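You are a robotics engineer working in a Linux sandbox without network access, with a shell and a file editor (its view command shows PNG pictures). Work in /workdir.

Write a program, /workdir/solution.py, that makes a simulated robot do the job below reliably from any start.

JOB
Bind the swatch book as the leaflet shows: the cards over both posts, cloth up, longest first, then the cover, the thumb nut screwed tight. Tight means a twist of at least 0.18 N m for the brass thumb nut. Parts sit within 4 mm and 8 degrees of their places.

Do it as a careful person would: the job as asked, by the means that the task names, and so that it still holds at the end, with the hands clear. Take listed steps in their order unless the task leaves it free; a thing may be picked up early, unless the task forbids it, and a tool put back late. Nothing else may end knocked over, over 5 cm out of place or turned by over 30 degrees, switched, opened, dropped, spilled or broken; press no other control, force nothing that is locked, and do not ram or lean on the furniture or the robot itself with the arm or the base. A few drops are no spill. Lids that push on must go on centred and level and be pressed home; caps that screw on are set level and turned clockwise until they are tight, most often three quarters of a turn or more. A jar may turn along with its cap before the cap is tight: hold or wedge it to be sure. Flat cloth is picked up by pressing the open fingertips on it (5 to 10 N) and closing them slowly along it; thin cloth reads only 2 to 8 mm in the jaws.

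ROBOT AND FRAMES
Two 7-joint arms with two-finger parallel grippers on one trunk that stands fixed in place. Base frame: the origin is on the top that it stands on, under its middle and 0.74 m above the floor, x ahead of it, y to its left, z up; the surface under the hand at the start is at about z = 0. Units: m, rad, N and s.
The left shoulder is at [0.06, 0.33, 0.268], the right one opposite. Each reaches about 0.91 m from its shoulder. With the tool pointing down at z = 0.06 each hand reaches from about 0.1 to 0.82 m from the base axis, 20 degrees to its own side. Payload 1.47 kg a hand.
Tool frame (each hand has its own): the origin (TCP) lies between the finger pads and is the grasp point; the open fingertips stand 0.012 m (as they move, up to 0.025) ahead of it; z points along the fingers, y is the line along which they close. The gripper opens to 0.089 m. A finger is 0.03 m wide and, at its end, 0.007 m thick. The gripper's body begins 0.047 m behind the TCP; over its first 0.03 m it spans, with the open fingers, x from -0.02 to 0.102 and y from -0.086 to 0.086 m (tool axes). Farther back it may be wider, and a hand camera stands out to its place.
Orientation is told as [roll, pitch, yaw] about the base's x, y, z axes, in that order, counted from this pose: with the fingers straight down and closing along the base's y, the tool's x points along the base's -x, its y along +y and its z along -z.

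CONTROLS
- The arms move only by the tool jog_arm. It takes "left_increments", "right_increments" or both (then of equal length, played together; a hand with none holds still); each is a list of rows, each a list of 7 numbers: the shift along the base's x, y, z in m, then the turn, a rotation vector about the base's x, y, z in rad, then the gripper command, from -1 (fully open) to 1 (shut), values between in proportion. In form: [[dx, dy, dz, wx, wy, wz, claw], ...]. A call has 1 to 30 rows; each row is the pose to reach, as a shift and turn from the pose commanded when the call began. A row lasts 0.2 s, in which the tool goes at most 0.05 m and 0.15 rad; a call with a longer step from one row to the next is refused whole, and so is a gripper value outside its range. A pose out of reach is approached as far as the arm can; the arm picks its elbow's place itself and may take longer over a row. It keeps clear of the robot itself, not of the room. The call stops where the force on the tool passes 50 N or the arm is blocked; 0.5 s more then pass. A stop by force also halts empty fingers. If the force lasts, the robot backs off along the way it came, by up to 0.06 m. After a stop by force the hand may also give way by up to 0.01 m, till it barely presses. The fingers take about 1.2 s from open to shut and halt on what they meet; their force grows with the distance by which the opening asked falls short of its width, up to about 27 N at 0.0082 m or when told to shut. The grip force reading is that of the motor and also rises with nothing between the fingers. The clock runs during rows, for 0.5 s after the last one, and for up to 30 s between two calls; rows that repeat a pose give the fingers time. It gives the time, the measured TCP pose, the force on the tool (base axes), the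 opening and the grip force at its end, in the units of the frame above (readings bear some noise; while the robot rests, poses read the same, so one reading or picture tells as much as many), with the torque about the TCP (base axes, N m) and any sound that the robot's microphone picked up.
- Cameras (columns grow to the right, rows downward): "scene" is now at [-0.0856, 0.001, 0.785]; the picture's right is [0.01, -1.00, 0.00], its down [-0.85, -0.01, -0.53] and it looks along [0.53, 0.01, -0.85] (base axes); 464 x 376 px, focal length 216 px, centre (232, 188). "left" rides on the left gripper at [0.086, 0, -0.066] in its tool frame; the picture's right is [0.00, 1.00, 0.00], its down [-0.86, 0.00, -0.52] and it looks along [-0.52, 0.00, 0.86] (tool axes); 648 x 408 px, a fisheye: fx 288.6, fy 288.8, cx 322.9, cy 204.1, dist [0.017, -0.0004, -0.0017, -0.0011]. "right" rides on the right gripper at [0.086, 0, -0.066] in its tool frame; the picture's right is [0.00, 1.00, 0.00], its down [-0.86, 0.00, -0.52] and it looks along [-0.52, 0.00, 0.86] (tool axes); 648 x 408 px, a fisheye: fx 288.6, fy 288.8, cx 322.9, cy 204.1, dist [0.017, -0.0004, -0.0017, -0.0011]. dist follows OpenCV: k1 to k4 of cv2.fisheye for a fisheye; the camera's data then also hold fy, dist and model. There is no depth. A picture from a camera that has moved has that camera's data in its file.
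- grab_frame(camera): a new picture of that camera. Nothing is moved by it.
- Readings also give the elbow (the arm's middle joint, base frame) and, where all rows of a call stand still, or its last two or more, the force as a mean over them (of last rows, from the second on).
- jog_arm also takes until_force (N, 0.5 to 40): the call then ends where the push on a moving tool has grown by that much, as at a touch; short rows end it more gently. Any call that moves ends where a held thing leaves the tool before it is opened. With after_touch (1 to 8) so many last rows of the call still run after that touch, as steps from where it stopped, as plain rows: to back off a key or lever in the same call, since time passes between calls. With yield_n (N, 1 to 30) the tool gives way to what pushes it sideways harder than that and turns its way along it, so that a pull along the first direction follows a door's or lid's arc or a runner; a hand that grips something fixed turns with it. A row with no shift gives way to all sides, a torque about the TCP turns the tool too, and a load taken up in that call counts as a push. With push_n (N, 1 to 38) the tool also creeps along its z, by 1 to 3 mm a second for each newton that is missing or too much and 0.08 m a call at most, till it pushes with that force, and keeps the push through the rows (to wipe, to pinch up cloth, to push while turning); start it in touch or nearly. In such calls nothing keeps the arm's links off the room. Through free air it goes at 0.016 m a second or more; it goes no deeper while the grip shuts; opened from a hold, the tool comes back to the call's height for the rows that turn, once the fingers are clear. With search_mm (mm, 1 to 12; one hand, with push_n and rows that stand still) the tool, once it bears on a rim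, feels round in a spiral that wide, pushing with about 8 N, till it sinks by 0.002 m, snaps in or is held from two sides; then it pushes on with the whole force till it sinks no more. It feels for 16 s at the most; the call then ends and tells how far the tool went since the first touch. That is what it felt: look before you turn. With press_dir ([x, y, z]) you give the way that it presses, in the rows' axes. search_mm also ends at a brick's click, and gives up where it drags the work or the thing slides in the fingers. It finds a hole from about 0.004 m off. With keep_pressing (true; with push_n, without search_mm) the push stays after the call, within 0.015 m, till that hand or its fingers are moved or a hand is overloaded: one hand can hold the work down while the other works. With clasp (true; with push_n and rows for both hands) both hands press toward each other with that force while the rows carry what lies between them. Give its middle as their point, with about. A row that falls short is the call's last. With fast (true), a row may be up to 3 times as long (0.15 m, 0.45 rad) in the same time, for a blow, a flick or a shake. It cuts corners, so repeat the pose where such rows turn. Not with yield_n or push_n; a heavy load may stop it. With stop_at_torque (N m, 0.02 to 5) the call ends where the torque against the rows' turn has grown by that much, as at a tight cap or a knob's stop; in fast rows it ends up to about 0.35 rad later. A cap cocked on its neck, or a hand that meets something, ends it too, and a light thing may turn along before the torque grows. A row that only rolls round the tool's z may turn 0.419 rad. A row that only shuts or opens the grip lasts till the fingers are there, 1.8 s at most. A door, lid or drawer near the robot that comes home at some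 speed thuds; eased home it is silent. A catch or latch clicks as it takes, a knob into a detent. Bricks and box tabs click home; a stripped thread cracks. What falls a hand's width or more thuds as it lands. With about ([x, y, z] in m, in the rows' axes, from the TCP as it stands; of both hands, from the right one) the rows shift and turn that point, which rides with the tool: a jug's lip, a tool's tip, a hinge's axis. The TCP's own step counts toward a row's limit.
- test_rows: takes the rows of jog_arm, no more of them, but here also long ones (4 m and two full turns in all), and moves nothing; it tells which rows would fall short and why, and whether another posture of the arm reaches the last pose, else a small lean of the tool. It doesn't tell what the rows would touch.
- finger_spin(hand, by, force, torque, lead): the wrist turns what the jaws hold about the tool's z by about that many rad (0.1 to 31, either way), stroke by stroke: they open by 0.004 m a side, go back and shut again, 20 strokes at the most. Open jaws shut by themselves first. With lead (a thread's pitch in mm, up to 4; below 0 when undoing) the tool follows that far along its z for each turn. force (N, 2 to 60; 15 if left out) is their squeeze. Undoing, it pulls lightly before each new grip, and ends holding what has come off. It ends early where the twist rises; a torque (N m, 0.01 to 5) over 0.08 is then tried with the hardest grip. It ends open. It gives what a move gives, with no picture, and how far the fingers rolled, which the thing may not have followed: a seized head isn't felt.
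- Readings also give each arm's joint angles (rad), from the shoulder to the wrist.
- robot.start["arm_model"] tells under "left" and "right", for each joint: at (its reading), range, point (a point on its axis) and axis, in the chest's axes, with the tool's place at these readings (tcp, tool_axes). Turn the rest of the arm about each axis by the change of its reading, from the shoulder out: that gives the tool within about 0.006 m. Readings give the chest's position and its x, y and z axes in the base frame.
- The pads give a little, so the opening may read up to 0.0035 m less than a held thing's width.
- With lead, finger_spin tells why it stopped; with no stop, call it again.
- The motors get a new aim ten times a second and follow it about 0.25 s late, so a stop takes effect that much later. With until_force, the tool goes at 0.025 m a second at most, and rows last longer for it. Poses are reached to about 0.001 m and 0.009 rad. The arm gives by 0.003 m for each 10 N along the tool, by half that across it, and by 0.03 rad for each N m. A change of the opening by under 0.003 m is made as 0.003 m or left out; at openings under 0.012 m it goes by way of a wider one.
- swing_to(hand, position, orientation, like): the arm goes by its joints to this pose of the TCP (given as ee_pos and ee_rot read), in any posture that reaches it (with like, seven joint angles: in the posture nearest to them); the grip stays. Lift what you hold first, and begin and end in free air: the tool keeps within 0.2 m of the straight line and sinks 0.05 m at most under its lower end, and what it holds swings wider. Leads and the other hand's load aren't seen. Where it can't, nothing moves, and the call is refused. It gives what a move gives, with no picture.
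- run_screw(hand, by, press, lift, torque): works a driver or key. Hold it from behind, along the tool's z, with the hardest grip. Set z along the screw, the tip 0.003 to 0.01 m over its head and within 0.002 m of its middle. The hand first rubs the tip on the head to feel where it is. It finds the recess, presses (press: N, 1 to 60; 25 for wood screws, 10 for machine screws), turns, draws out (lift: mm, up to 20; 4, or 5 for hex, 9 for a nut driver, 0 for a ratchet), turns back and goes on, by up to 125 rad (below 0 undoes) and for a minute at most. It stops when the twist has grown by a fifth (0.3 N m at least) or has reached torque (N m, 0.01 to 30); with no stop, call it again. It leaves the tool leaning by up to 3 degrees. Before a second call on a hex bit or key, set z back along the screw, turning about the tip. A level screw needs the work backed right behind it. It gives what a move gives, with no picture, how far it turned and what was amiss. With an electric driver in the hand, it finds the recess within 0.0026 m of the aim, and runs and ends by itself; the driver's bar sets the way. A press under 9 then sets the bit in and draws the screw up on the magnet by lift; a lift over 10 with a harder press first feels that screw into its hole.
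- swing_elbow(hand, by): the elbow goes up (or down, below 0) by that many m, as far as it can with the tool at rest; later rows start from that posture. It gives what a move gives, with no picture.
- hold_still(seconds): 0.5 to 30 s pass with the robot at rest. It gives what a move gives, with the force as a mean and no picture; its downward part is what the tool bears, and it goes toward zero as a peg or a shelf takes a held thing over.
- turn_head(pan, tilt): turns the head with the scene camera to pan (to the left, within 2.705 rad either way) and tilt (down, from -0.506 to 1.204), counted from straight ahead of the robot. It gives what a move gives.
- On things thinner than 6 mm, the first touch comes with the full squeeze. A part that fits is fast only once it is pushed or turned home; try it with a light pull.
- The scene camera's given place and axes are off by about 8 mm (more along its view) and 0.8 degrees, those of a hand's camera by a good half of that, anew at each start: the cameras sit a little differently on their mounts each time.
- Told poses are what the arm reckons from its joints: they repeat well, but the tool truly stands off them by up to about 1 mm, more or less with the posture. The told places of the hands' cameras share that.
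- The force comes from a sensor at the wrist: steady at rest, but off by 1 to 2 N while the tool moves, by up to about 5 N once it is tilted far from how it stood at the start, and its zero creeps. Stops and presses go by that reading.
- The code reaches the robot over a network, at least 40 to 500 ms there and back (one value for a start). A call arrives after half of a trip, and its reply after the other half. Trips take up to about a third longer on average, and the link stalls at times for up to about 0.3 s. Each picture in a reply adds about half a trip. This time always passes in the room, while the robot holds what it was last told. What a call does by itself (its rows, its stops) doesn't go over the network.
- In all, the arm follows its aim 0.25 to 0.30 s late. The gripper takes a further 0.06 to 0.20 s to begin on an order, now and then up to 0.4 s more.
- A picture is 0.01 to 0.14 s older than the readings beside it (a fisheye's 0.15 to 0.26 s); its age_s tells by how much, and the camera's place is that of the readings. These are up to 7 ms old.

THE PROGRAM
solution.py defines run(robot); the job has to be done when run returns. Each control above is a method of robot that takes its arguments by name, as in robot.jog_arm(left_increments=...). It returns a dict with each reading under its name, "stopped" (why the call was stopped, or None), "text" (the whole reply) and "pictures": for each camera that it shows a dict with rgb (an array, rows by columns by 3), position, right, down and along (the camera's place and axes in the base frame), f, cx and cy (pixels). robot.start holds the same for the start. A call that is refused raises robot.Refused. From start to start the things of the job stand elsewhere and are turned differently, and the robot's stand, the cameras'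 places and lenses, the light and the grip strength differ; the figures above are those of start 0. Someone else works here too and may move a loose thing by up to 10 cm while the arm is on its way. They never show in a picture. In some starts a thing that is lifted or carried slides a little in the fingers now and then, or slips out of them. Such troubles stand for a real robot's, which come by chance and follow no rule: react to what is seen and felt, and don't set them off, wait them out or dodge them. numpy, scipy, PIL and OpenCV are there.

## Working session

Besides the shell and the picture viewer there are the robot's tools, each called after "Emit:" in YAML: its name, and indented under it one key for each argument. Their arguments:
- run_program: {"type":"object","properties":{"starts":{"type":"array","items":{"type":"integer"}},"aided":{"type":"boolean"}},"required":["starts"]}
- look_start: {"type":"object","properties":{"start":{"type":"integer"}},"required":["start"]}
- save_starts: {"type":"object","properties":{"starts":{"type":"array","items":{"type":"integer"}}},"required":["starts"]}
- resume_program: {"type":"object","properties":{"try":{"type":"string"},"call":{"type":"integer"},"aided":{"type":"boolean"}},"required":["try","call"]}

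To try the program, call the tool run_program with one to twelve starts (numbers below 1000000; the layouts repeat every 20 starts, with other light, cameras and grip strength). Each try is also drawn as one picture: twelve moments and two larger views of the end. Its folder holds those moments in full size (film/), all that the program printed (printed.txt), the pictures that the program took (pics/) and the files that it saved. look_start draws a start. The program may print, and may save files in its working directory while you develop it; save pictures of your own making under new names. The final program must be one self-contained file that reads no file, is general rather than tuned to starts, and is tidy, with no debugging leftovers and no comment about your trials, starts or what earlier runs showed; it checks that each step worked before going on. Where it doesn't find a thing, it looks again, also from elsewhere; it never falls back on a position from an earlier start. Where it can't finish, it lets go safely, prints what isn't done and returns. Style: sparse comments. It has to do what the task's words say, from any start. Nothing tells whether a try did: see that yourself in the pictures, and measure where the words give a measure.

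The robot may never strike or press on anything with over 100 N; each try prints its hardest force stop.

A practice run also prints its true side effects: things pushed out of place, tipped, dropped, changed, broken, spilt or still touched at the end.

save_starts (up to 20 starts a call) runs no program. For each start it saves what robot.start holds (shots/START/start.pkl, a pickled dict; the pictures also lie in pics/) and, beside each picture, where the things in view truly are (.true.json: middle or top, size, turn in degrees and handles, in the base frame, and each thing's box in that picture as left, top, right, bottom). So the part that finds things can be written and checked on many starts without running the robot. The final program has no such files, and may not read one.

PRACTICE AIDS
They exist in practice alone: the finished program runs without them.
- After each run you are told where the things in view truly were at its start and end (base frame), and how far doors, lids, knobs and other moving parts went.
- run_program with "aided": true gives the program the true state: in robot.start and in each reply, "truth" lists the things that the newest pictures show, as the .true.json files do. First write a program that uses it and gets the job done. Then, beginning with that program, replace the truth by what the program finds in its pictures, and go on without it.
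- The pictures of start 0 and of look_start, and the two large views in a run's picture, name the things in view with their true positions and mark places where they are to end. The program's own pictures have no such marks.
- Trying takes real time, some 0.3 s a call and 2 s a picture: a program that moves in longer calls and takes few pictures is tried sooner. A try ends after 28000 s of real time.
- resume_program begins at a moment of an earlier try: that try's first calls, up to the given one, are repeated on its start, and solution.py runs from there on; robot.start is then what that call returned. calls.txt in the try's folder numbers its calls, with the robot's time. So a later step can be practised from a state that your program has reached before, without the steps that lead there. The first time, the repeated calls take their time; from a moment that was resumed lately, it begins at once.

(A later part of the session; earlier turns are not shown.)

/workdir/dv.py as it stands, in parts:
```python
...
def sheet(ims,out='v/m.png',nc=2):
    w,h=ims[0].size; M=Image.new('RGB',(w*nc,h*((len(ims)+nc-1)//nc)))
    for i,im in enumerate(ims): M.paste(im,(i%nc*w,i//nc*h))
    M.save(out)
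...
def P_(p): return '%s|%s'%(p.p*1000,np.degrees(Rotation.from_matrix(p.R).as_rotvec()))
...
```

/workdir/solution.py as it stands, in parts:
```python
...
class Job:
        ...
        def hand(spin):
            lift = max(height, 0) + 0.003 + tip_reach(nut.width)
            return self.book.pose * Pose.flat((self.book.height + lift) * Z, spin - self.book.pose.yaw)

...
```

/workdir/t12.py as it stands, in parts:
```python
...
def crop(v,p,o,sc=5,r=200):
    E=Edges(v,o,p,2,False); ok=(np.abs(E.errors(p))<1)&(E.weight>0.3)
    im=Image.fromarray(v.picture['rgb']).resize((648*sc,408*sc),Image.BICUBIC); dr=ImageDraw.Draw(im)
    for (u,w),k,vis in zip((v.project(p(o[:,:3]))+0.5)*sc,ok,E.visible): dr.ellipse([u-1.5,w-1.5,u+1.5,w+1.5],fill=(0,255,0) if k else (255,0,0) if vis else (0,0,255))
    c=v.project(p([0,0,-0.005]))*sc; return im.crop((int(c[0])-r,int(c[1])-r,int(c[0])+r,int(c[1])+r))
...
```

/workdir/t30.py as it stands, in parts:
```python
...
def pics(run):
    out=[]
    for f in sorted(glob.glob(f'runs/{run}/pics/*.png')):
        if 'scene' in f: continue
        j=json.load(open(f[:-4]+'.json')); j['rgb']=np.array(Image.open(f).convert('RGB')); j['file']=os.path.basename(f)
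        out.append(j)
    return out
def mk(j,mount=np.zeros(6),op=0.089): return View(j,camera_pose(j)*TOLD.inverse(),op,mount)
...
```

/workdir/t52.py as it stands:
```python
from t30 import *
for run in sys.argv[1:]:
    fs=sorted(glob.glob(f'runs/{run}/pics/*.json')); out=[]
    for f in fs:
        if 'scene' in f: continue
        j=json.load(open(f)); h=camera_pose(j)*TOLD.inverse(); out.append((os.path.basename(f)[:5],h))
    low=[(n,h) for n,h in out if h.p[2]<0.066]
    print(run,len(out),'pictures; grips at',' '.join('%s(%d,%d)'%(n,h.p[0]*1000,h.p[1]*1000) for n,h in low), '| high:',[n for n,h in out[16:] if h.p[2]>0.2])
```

```bash
cd /workdir && cmp solution.py runs/035_start147/solution.py && python t52.py $(ls runs | grep ^035_) && cat > t53.py <<'E'
from t30 import *
ims=[]
for run in sorted(glob.glob('runs/035_*')):
    f=sorted(glob.glob(run+'/pics/*.png'))[-1]
    im=Image.open(f).convert('RGB').crop((74,0,574,408)); ImageDraw.Draw(im).text((5,5),run[9:],fill=(255,255,0)); ims.append(im.resize((400,326)))
sheet(ims,out='v/end.png',nc=4)
E
python t53.py
```

```text
035_start140 126 pictures; grips at 060_l(385,136) 072_l(433,41) 101_r(480,-140) 113_r(433,39) 134_l(480,306) 168_l(352,221) 201_r(480,-55) 233_l(481,221) 265_r(318,-54) 297_l(307,306) 325_l(481,136) 360_r(281,-140) 388_r(359,-225) | high: []
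035_start141 124 pictures; grips at 053_l(384,85) 066_l(433,-9) 095_r(480,-188) 107_r(432,-8) 128_l(481,255) 162_l(352,170) 195_r(479,-103) 227_l(481,170) 259_r(317,-103) 291_l(308,256) 317_l(481,85) 348_r(280,-188) 378_r(359,-274) | high: []
035_start144 128 pictures; grips at 059_l(386,85) 072_l(434,-9) 100_r(483,-189) 112_r(434,-9) 134_l(481,254) 161_l(352,170) 193_r(482,-105) 225_l(482,170) 257_r(320,-105) 289_l(308,255) 315_l(481,85) 351_r(284,-189) 390_r(293,-266) | high: ['379_r', '381_r']
035_start145 127 pictures; grips at 052_l(387,85) 072_l(386,85) 085_l(434,-9) 113_r(481,-188) 125_r(433,-10) 146_l(482,255) 174_l(353,170) 206_r(480,-103) 238_l(481,170) 272_r(318,-103) 304_l(308,254) 330_l(482,85) 365_r(282,-188) 391_r(359,-273) | high: []
035_start147 162 pictures; grips at 060_l(384,85) 072_l(432,-9) 101_r(481,-191) 114_r(434,-10) 135_l(480,255) 215_l(478,254) 294_l(478,255) 320_l(351,170) 352_r(480,-106) 383_l(480,170) 415_r(319,-106) 446_l(307,255) 512_l(481,84) 546_r(282,-191) 576_r(360,-276) | high: []
035_start149 129 pictures; grips at 053_l(385,84) 074_l(386,84) 086_l(432,-9) 115_r(481,-187) 127_r(434,-9) 148_l(481,254) 182_l(353,170) 215_r(481,-102) 247_l(481,170) 279_r(318,-103) 311_l(309,255) 337_l(482,84) 370_r(282,-187) 397_r(359,-272) | high: []
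035_start150 132 pictures; grips at 054_l(385,34) 067_l(433,-60) 096_r(482,-241) 109_r(434,-60) 130_l(480,204) 158_l(351,119) 177_l(351,118) 194_l(351,118) 226_r(482,-155) 258_l(480,119) 290_r(319,-155) 322_l(308,204) 356_l(482,34) 389_r(282,-240) 418_r(361,-325) | high: []
035_start151 124 pictures; grips at 060_l(384,85) 072_l(432,-10) 101_r(483,-189) 114_r(435,-9) 135_l(480,254) 163_l(351,169) 195_r(483,-104) 227_l(480,169) 262_r(321,-103) 294_l(308,255) 320_l(480,84) 355_r(284,-188) 381_r(362,-274) | high: []
035_start154 120 pictures; grips at 054_l(334,183) 067_l(382,89) 088_r(431,-89) 100_r(384,90) 122_l(430,353) 149_l(301,269) 188_r(432,-3) 220_l(430,268) 253_r(269,-3) 284_l(257,353) 314_l(431,184) 350_r(232,-88) 376_r(311,-173) | high: []
035_start159 131 pictures; grips at 060_l(334,135) 072_l(383,41) 101_r(432,-141) 114_r(383,38) 135_l(430,306) 162_l(300,220) 195_r(431,-56) 212_r(431,-141) 244_l(430,221) 276_r(269,-57) 308_l(256,305) 334_l(430,135) 370_r(233,-141) 401_r(249,-194) | high: []
035_start174 120 pictures; grips at 052_l(336,185) 065_l(384,89) 087_r(431,-90) 100_r(382,90) 121_l(431,354) 149_l(303,269) 181_r(430,-5) 214_l(431,270) 246_r(268,-5) 280_l(258,354) 306_l(431,185) 338_r(231,-90) 366_r(309,-175) | high: []
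035_start194 122 pictures; grips at 061_l(336,185) 074_l(383,90) 095_r(430,-89) 107_r(382,90) 129_l(431,355) 156_l(303,270) 188_r(431,-4) 220_l(431,270) 253_r(268,-4) 284_l(258,355) 313_l(432,185) 350_r(232,-89) 380_r(309,-174) | high: []
```

View /workdir/v/end.png

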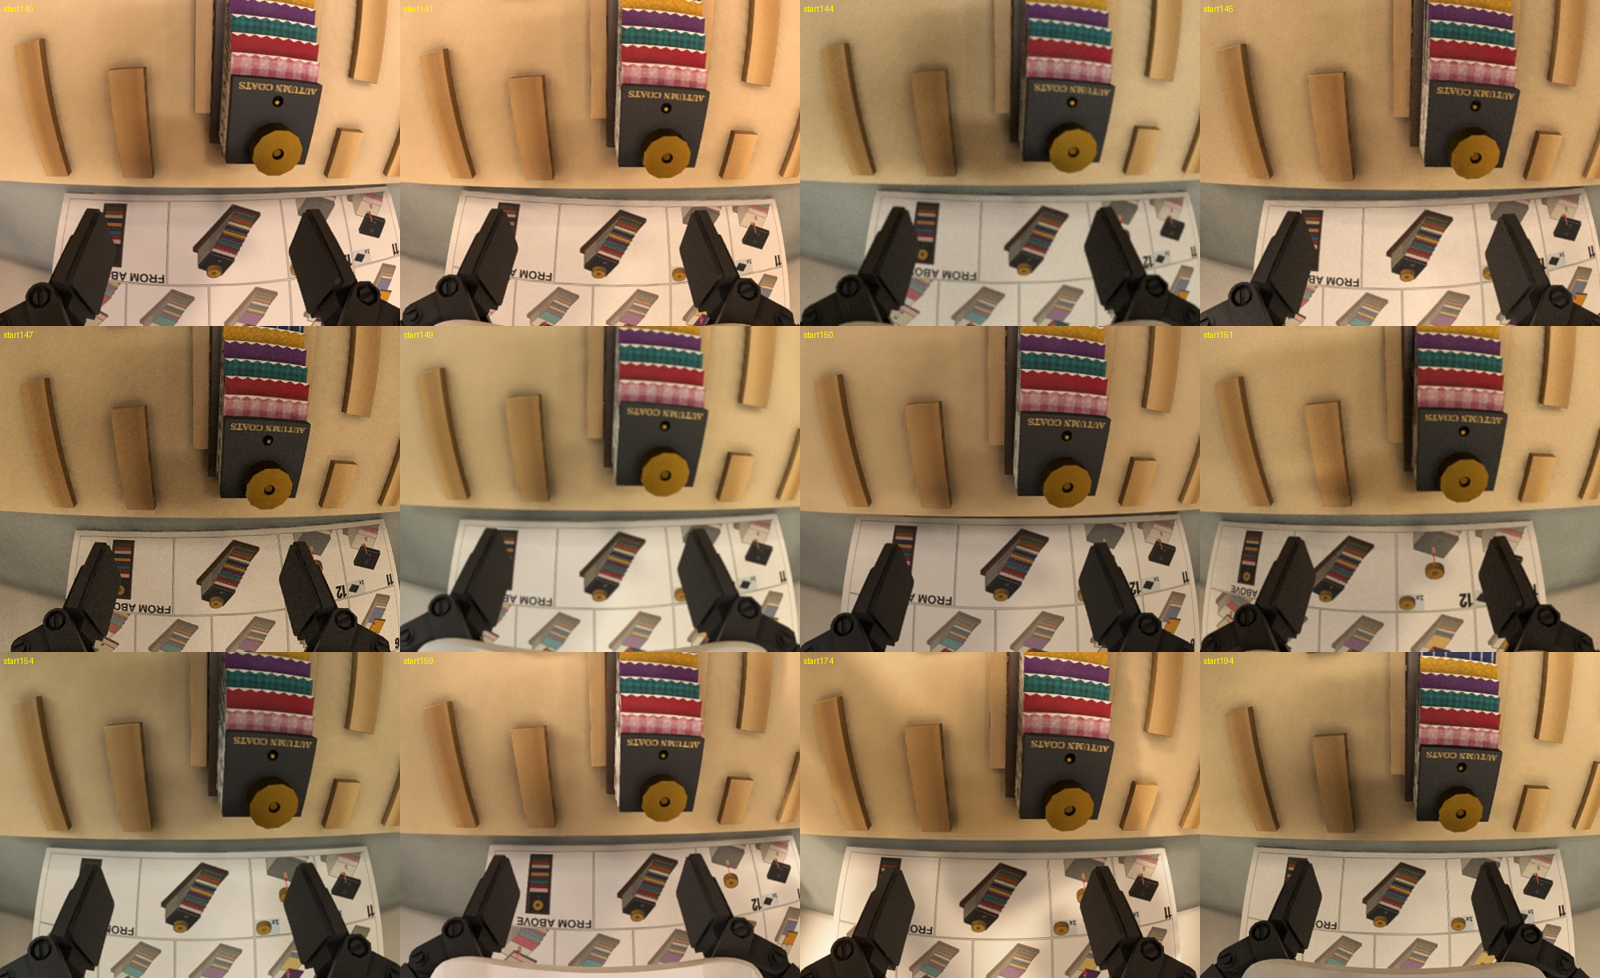

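View /workdir/runs/035_start147/film.png

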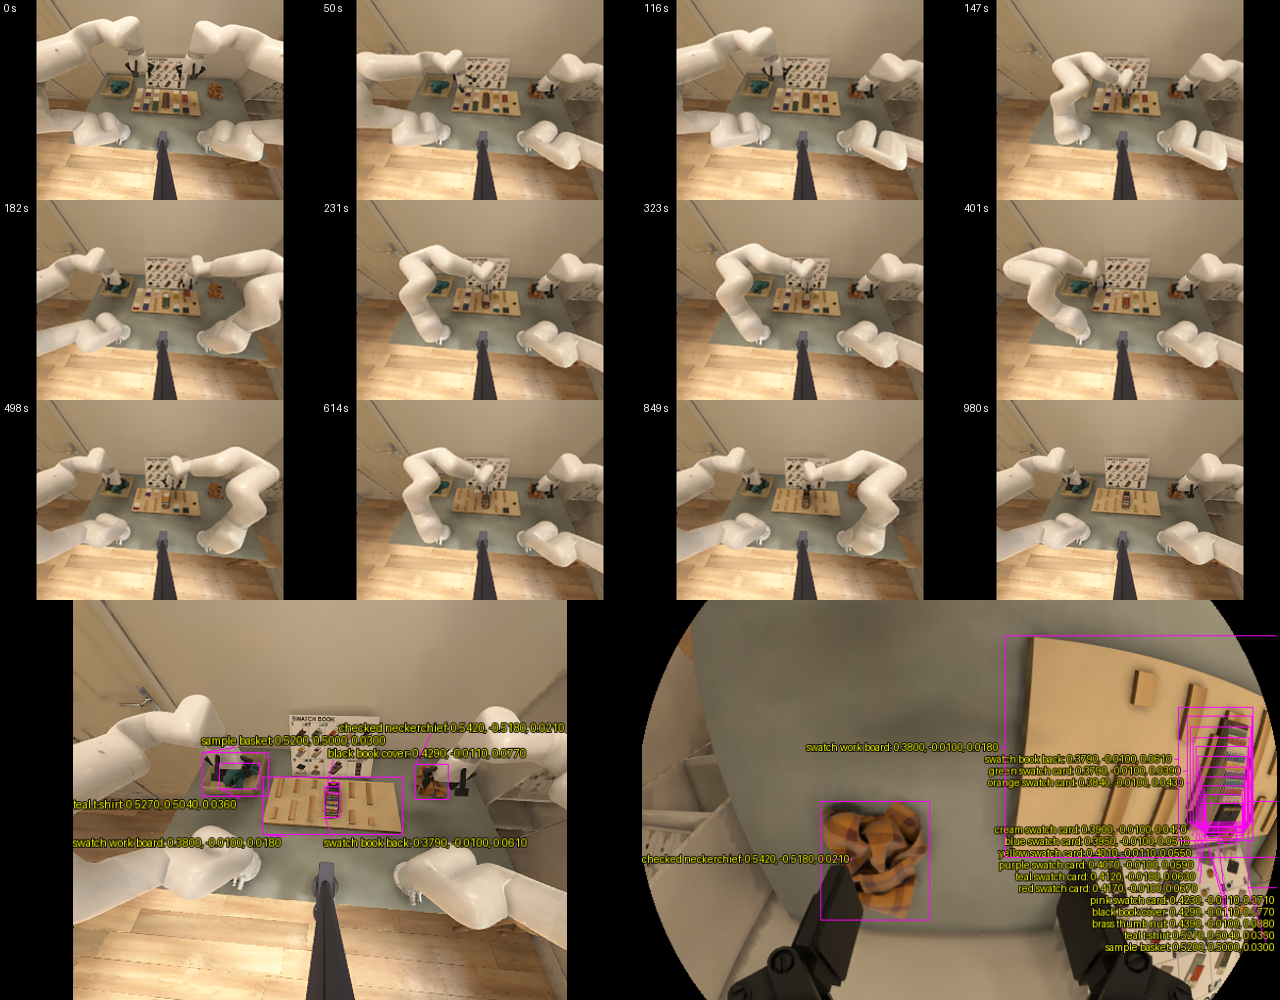

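```bash
cd /workdir && cat > t54.py <<'E'
from t30 import *
ims=[]
def add(run,a,b,n):
    sel=[j for j in pics(run) if a<=int(j['file'][:3])<=b]
    for j in sel: print(run,j['file'],P_(mk(j).hand))
    for i in np.unique(np.linspace(0,len(sel)-1,n).round().astype(int)):
        j=sel[i]; im=Image.fromarray(j['rgb']).crop((74,0,574,408)); ImageDraw.Draw(im).text((5,5),run[4:]+' '+j['file'],fill=(255,255,0)); ims.append(im.resize((400,326)))
add('035_start144',370,391,4); add('035_start159',388,402,4); add('035_start147',135,312,8)
sheet(ims,nc=4)
E
python t54.py
```

```text
035_start144 370_right.png [466.97  29.98 140.07]|[-0.16 -0.24 -0.35]
035_start144 372_right.png [466.5  -50.72 139.59]|[ 0.01 -0.26 -0.22]
035_start144 374_right.png [ 360.75 -274.31  139.64]|[-0.05 -0.22 -0.03]
035_start144 376_right.png [ 362.32 -275.73   83.29]|[-0.06 -0.19 -0.04]
035_start144 379_right.png [ 351.91 -275.52  240.07]|[ 0.01 -0.44 -0.02]
035_start144 381_right.png [ 262.4  -275.05  239.56]|[-0.02 -0.44 -0.01]
035_start144 383_right.png [ 291.05 -266.88  140.09]|[ 0.01 -0.13 -0.07]
035_start144 386_right.png [ 293.13 -266.2    82.67]|[-0.02 -0.11 -0.05]
035_start144 390_right.png [ 293.84 -266.16   52.88]|[ 0.   -0.12 -0.04]
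035_start159 390_right.png [ 311.23 -227.57  140.37]|[-0.36 -0.38 -0.37]
035_start159 392_right.png [ 311.79 -226.77   84.92]|[-0.32 -0.34 -0.34]
035_start159 395_right.png [ 248.3  -194.92  140.67]|[-0.38 -0.44 -0.39]
035_start159 397_right.png [ 250.05 -195.14   85.3 ]|[-0.35 -0.4  -0.35]
035_start159 401_right.png [ 249.81 -194.77   53.74]|[-0.32 -0.36 -0.32]
035_start147 135_left.png [480.25 255.68  51.57]|[-0.16 -0.05 -0.09]
035_start147 137_left.png [480.34 255.64 139.85]|[-0.14 -0.03 -0.06]
035_start147 139_left.png [432.41  -9.32 133.82]|[-0.73 -0.01 -0.32]
035_start147 154_left.png [431.59  -9.48  89.21]|[-0.81  0.6  -0.3 ]
035_start147 157_left.png [430.66  -9.19 140.52]|[-0.76  0.72 -0.33]
035_start147 159_left.png [430.97  -9.59 136.14]|[-0.77  0.71 -0.33]
035_start147 174_left.png [431.6   -9.5   77.41]|[-0.81  0.6  -0.3 ]
035_start147 176_left.png [431.04  -8.96 140.89]|[-0.76  0.74 -0.32]
035_start147 178_left.png [430.85  -9.4  137.03]|[-0.77  0.72 -0.33]
035_start147 194_left.png [431.54  -9.97  81.36]|[-0.81  0.57 -0.28]
035_start147 196_left.png [430.55  -9.29 141.02]|[-0.77  0.73 -0.33]
035_start147 197_left.png [430.45  -9.39 140.71]|[-0.76  0.73 -0.33]
035_start147 205_left.png [464.86 -49.83 140.39]|[-0.21 -0.05 -0.12]
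035_start147 207_left.png [464.35  30.42 140.17]|[-0.22 -0.05 -0.15]
035_start147 209_left.png [480.25 254.87 140.32]|[-0.3  -0.14 -0.72]
035_start147 211_left.png [479.   255.24  82.89]|[-0.3   0.07 -1.21]
035_start147 215_left.png [478.98 254.88  52.27]|[-0.33  0.09 -1.22]
035_start147 217_left.png [478.89 254.92 140.18]|[-0.29  0.09 -1.22]
035_start147 220_left.png [431.46  -9.82 136.4 ]|[-0.56  0.47 -0.19]
035_start147 234_left.png [431.6   -9.97  85.49]|[-0.58  0.34 -0.13]
035_start147 237_left.png [430.64  -9.61 140.48]|[-0.54  0.48 -0.19]
035_start147 239_left.png [430.85  -9.74 137.18]|[-0.55  0.47 -0.2 ]
035_start147 254_left.png [431.59 -10.25  70.87]|[-0.59  0.35 -0.18]
035_start147 256_left.png [431.22  -9.52 141.06]|[-0.54  0.5  -0.19]
035_start147 258_left.png [431.22  -9.63 136.75]|[-0.56  0.5  -0.19]
035_start147 273_left.png [431.54  -9.73  88.92]|[-0.54  0.39 -0.13]
035_start147 275_left.png [431.3   -9.72 139.32]|[-0.51  0.52  0.24]
035_start147 276_left.png [431.41  -9.82 139.22]|[-0.51  0.52  0.24]
035_start147 283_left.png [464.33 -49.86 140.22]|[-0.47  0.06 -0.21]
035_start147 285_left.png [463.73  30.34 139.41]|[-0.47  0.06 -0.21]
035_start147 287_left.png [479.6  254.75 140.04]|[-0.14 -0.1  -0.66]
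035_start147 290_left.png [478.8  254.43  82.44]|[-0.13 -0.09 -0.67]
035_start147 294_left.png [479.   255.1   51.24]|[-0.12 -0.09 -0.7 ]
035_start147 296_left.png [478.91 255.19 139.56]|[-0.14 -0.1  -0.69]
035_start147 298_left.png [431.82  -9.93 133.83]|[-0.43 -0.55 -0.55]
035_start147 305_left.png [431.97  -9.92  66.55]|[-0.37 -0.5  -0.59]
035_start147 310_left.png [463.98 -49.73 140.2 ]|[-0.24 -0.07 -0.1 ]
035_start147 312_left.png [464.06  29.94 140.19]|[-0.23 -0.05 -0.07]
```

View /workdir/v/m.png

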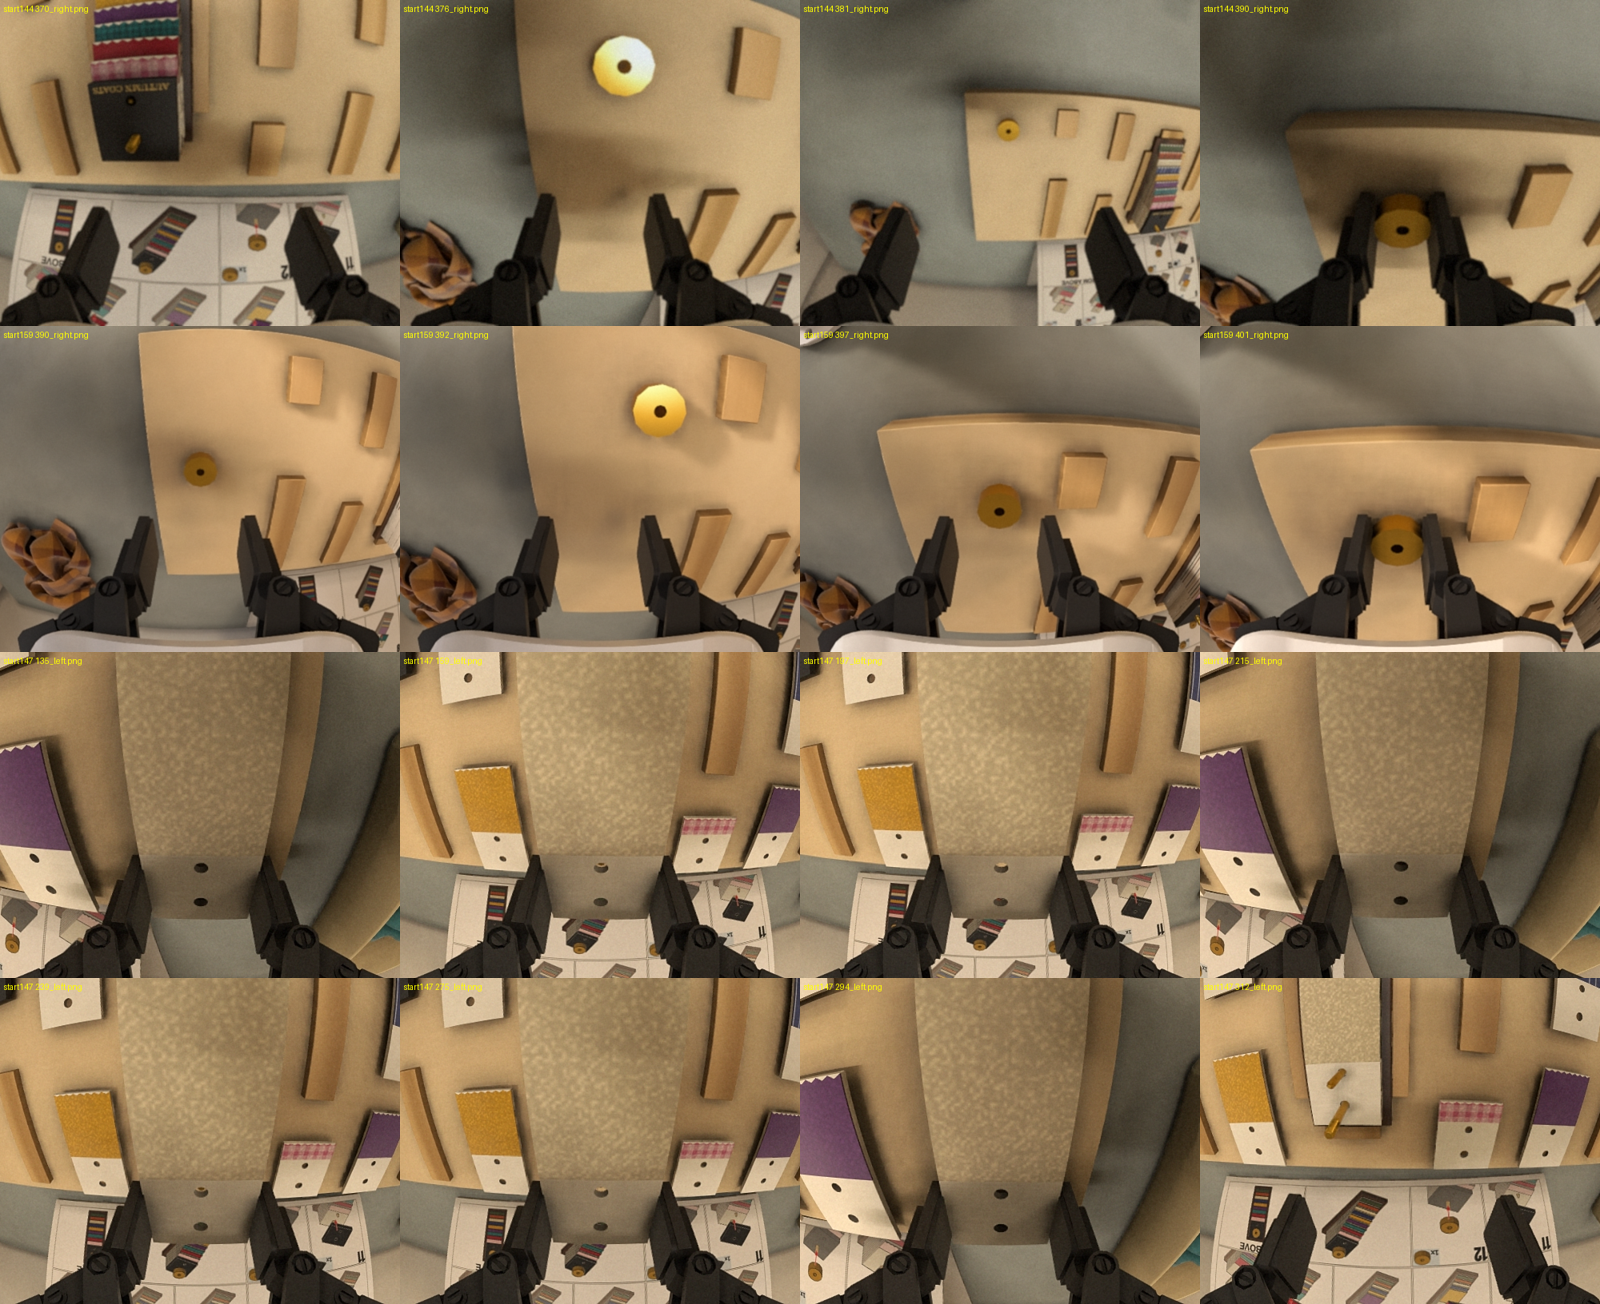

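```bash
cd /workdir && cat > t55.py <<'E'
from t30 import *
ims=[]
def add(run,a,b):
    sel=[j for j in pics(run) if a<=int(j['file'][:3])<=b]
    print(run,' '.join('%s%s'%(j['file'][:3],(mk(j).hand.p*1000).round().astype(int).tolist()) for j in sel))
    for j in [sel[0],sel[1],sel[2],sel[-1]]:
        im=Image.fromarray(j['rgb']).crop((74,0,574,408)); ImageDraw.Draw(im).text((5,5),run[4:]+' '+j['file'],fill=(255,255,0)); ims.append(im.resize((400,326)))
add('035_start145',52,72); add('035_start149',53,74); add('035_start150',158,177); add('035_start150',177,194); add('035_start159',195,212)
sheet(ims,nc=4)
E
python t55.py; cmp solution.py runs/035_start140/solution.py && echo same
```

```text
035_start145 052[387, 86, 51] 055[387, 86, 140] 056[387, 86, 140] 065[386, 85, 140] 067[387, 85, 81] 072[386, 86, 52]
035_start149 053[386, 85, 51] 056[386, 85, 140] 057[386, 85, 140] 067[386, 85, 140] 069[387, 85, 81] 074[386, 85, 51]
035_start150 158[352, 120, 51] 160[351, 120, 139] 161[351, 120, 139] 170[351, 119, 140] 172[352, 119, 82] 177[352, 119, 51]
035_start150 177[352, 119, 51] 179[352, 119, 140] 180[352, 119, 140] 187[352, 119, 140] 190[352, 119, 82] 194[352, 119, 51]
035_start159 195[432, -57, 52] 197[433, -57, 141] 198[432, -57, 140] 206[432, -142, 141] 208[432, -142, 82] 212[432, -142, 52]
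same
```

View /workdir/v/m.png

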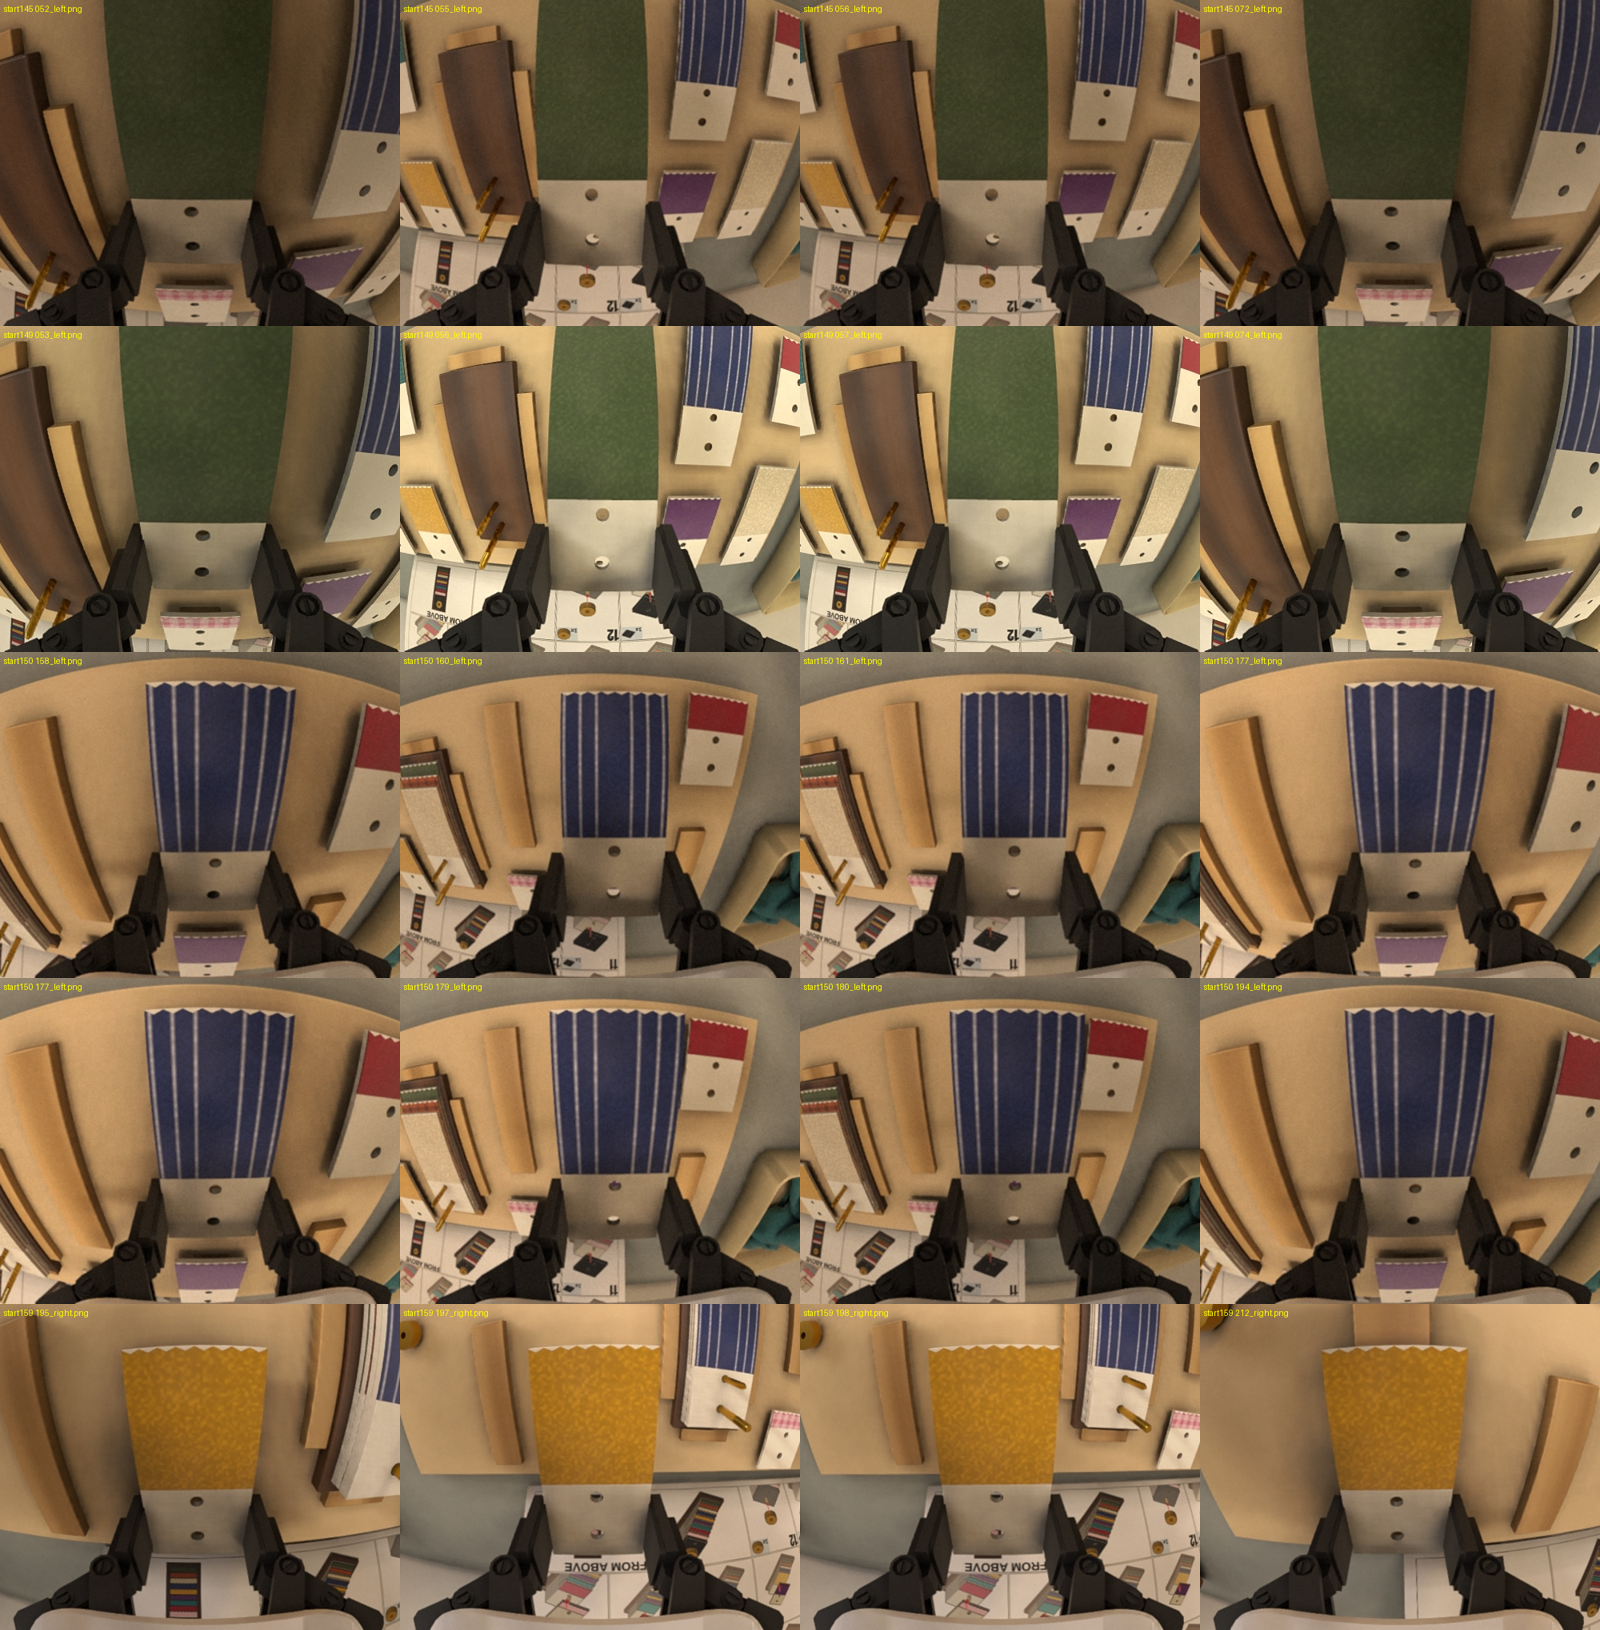

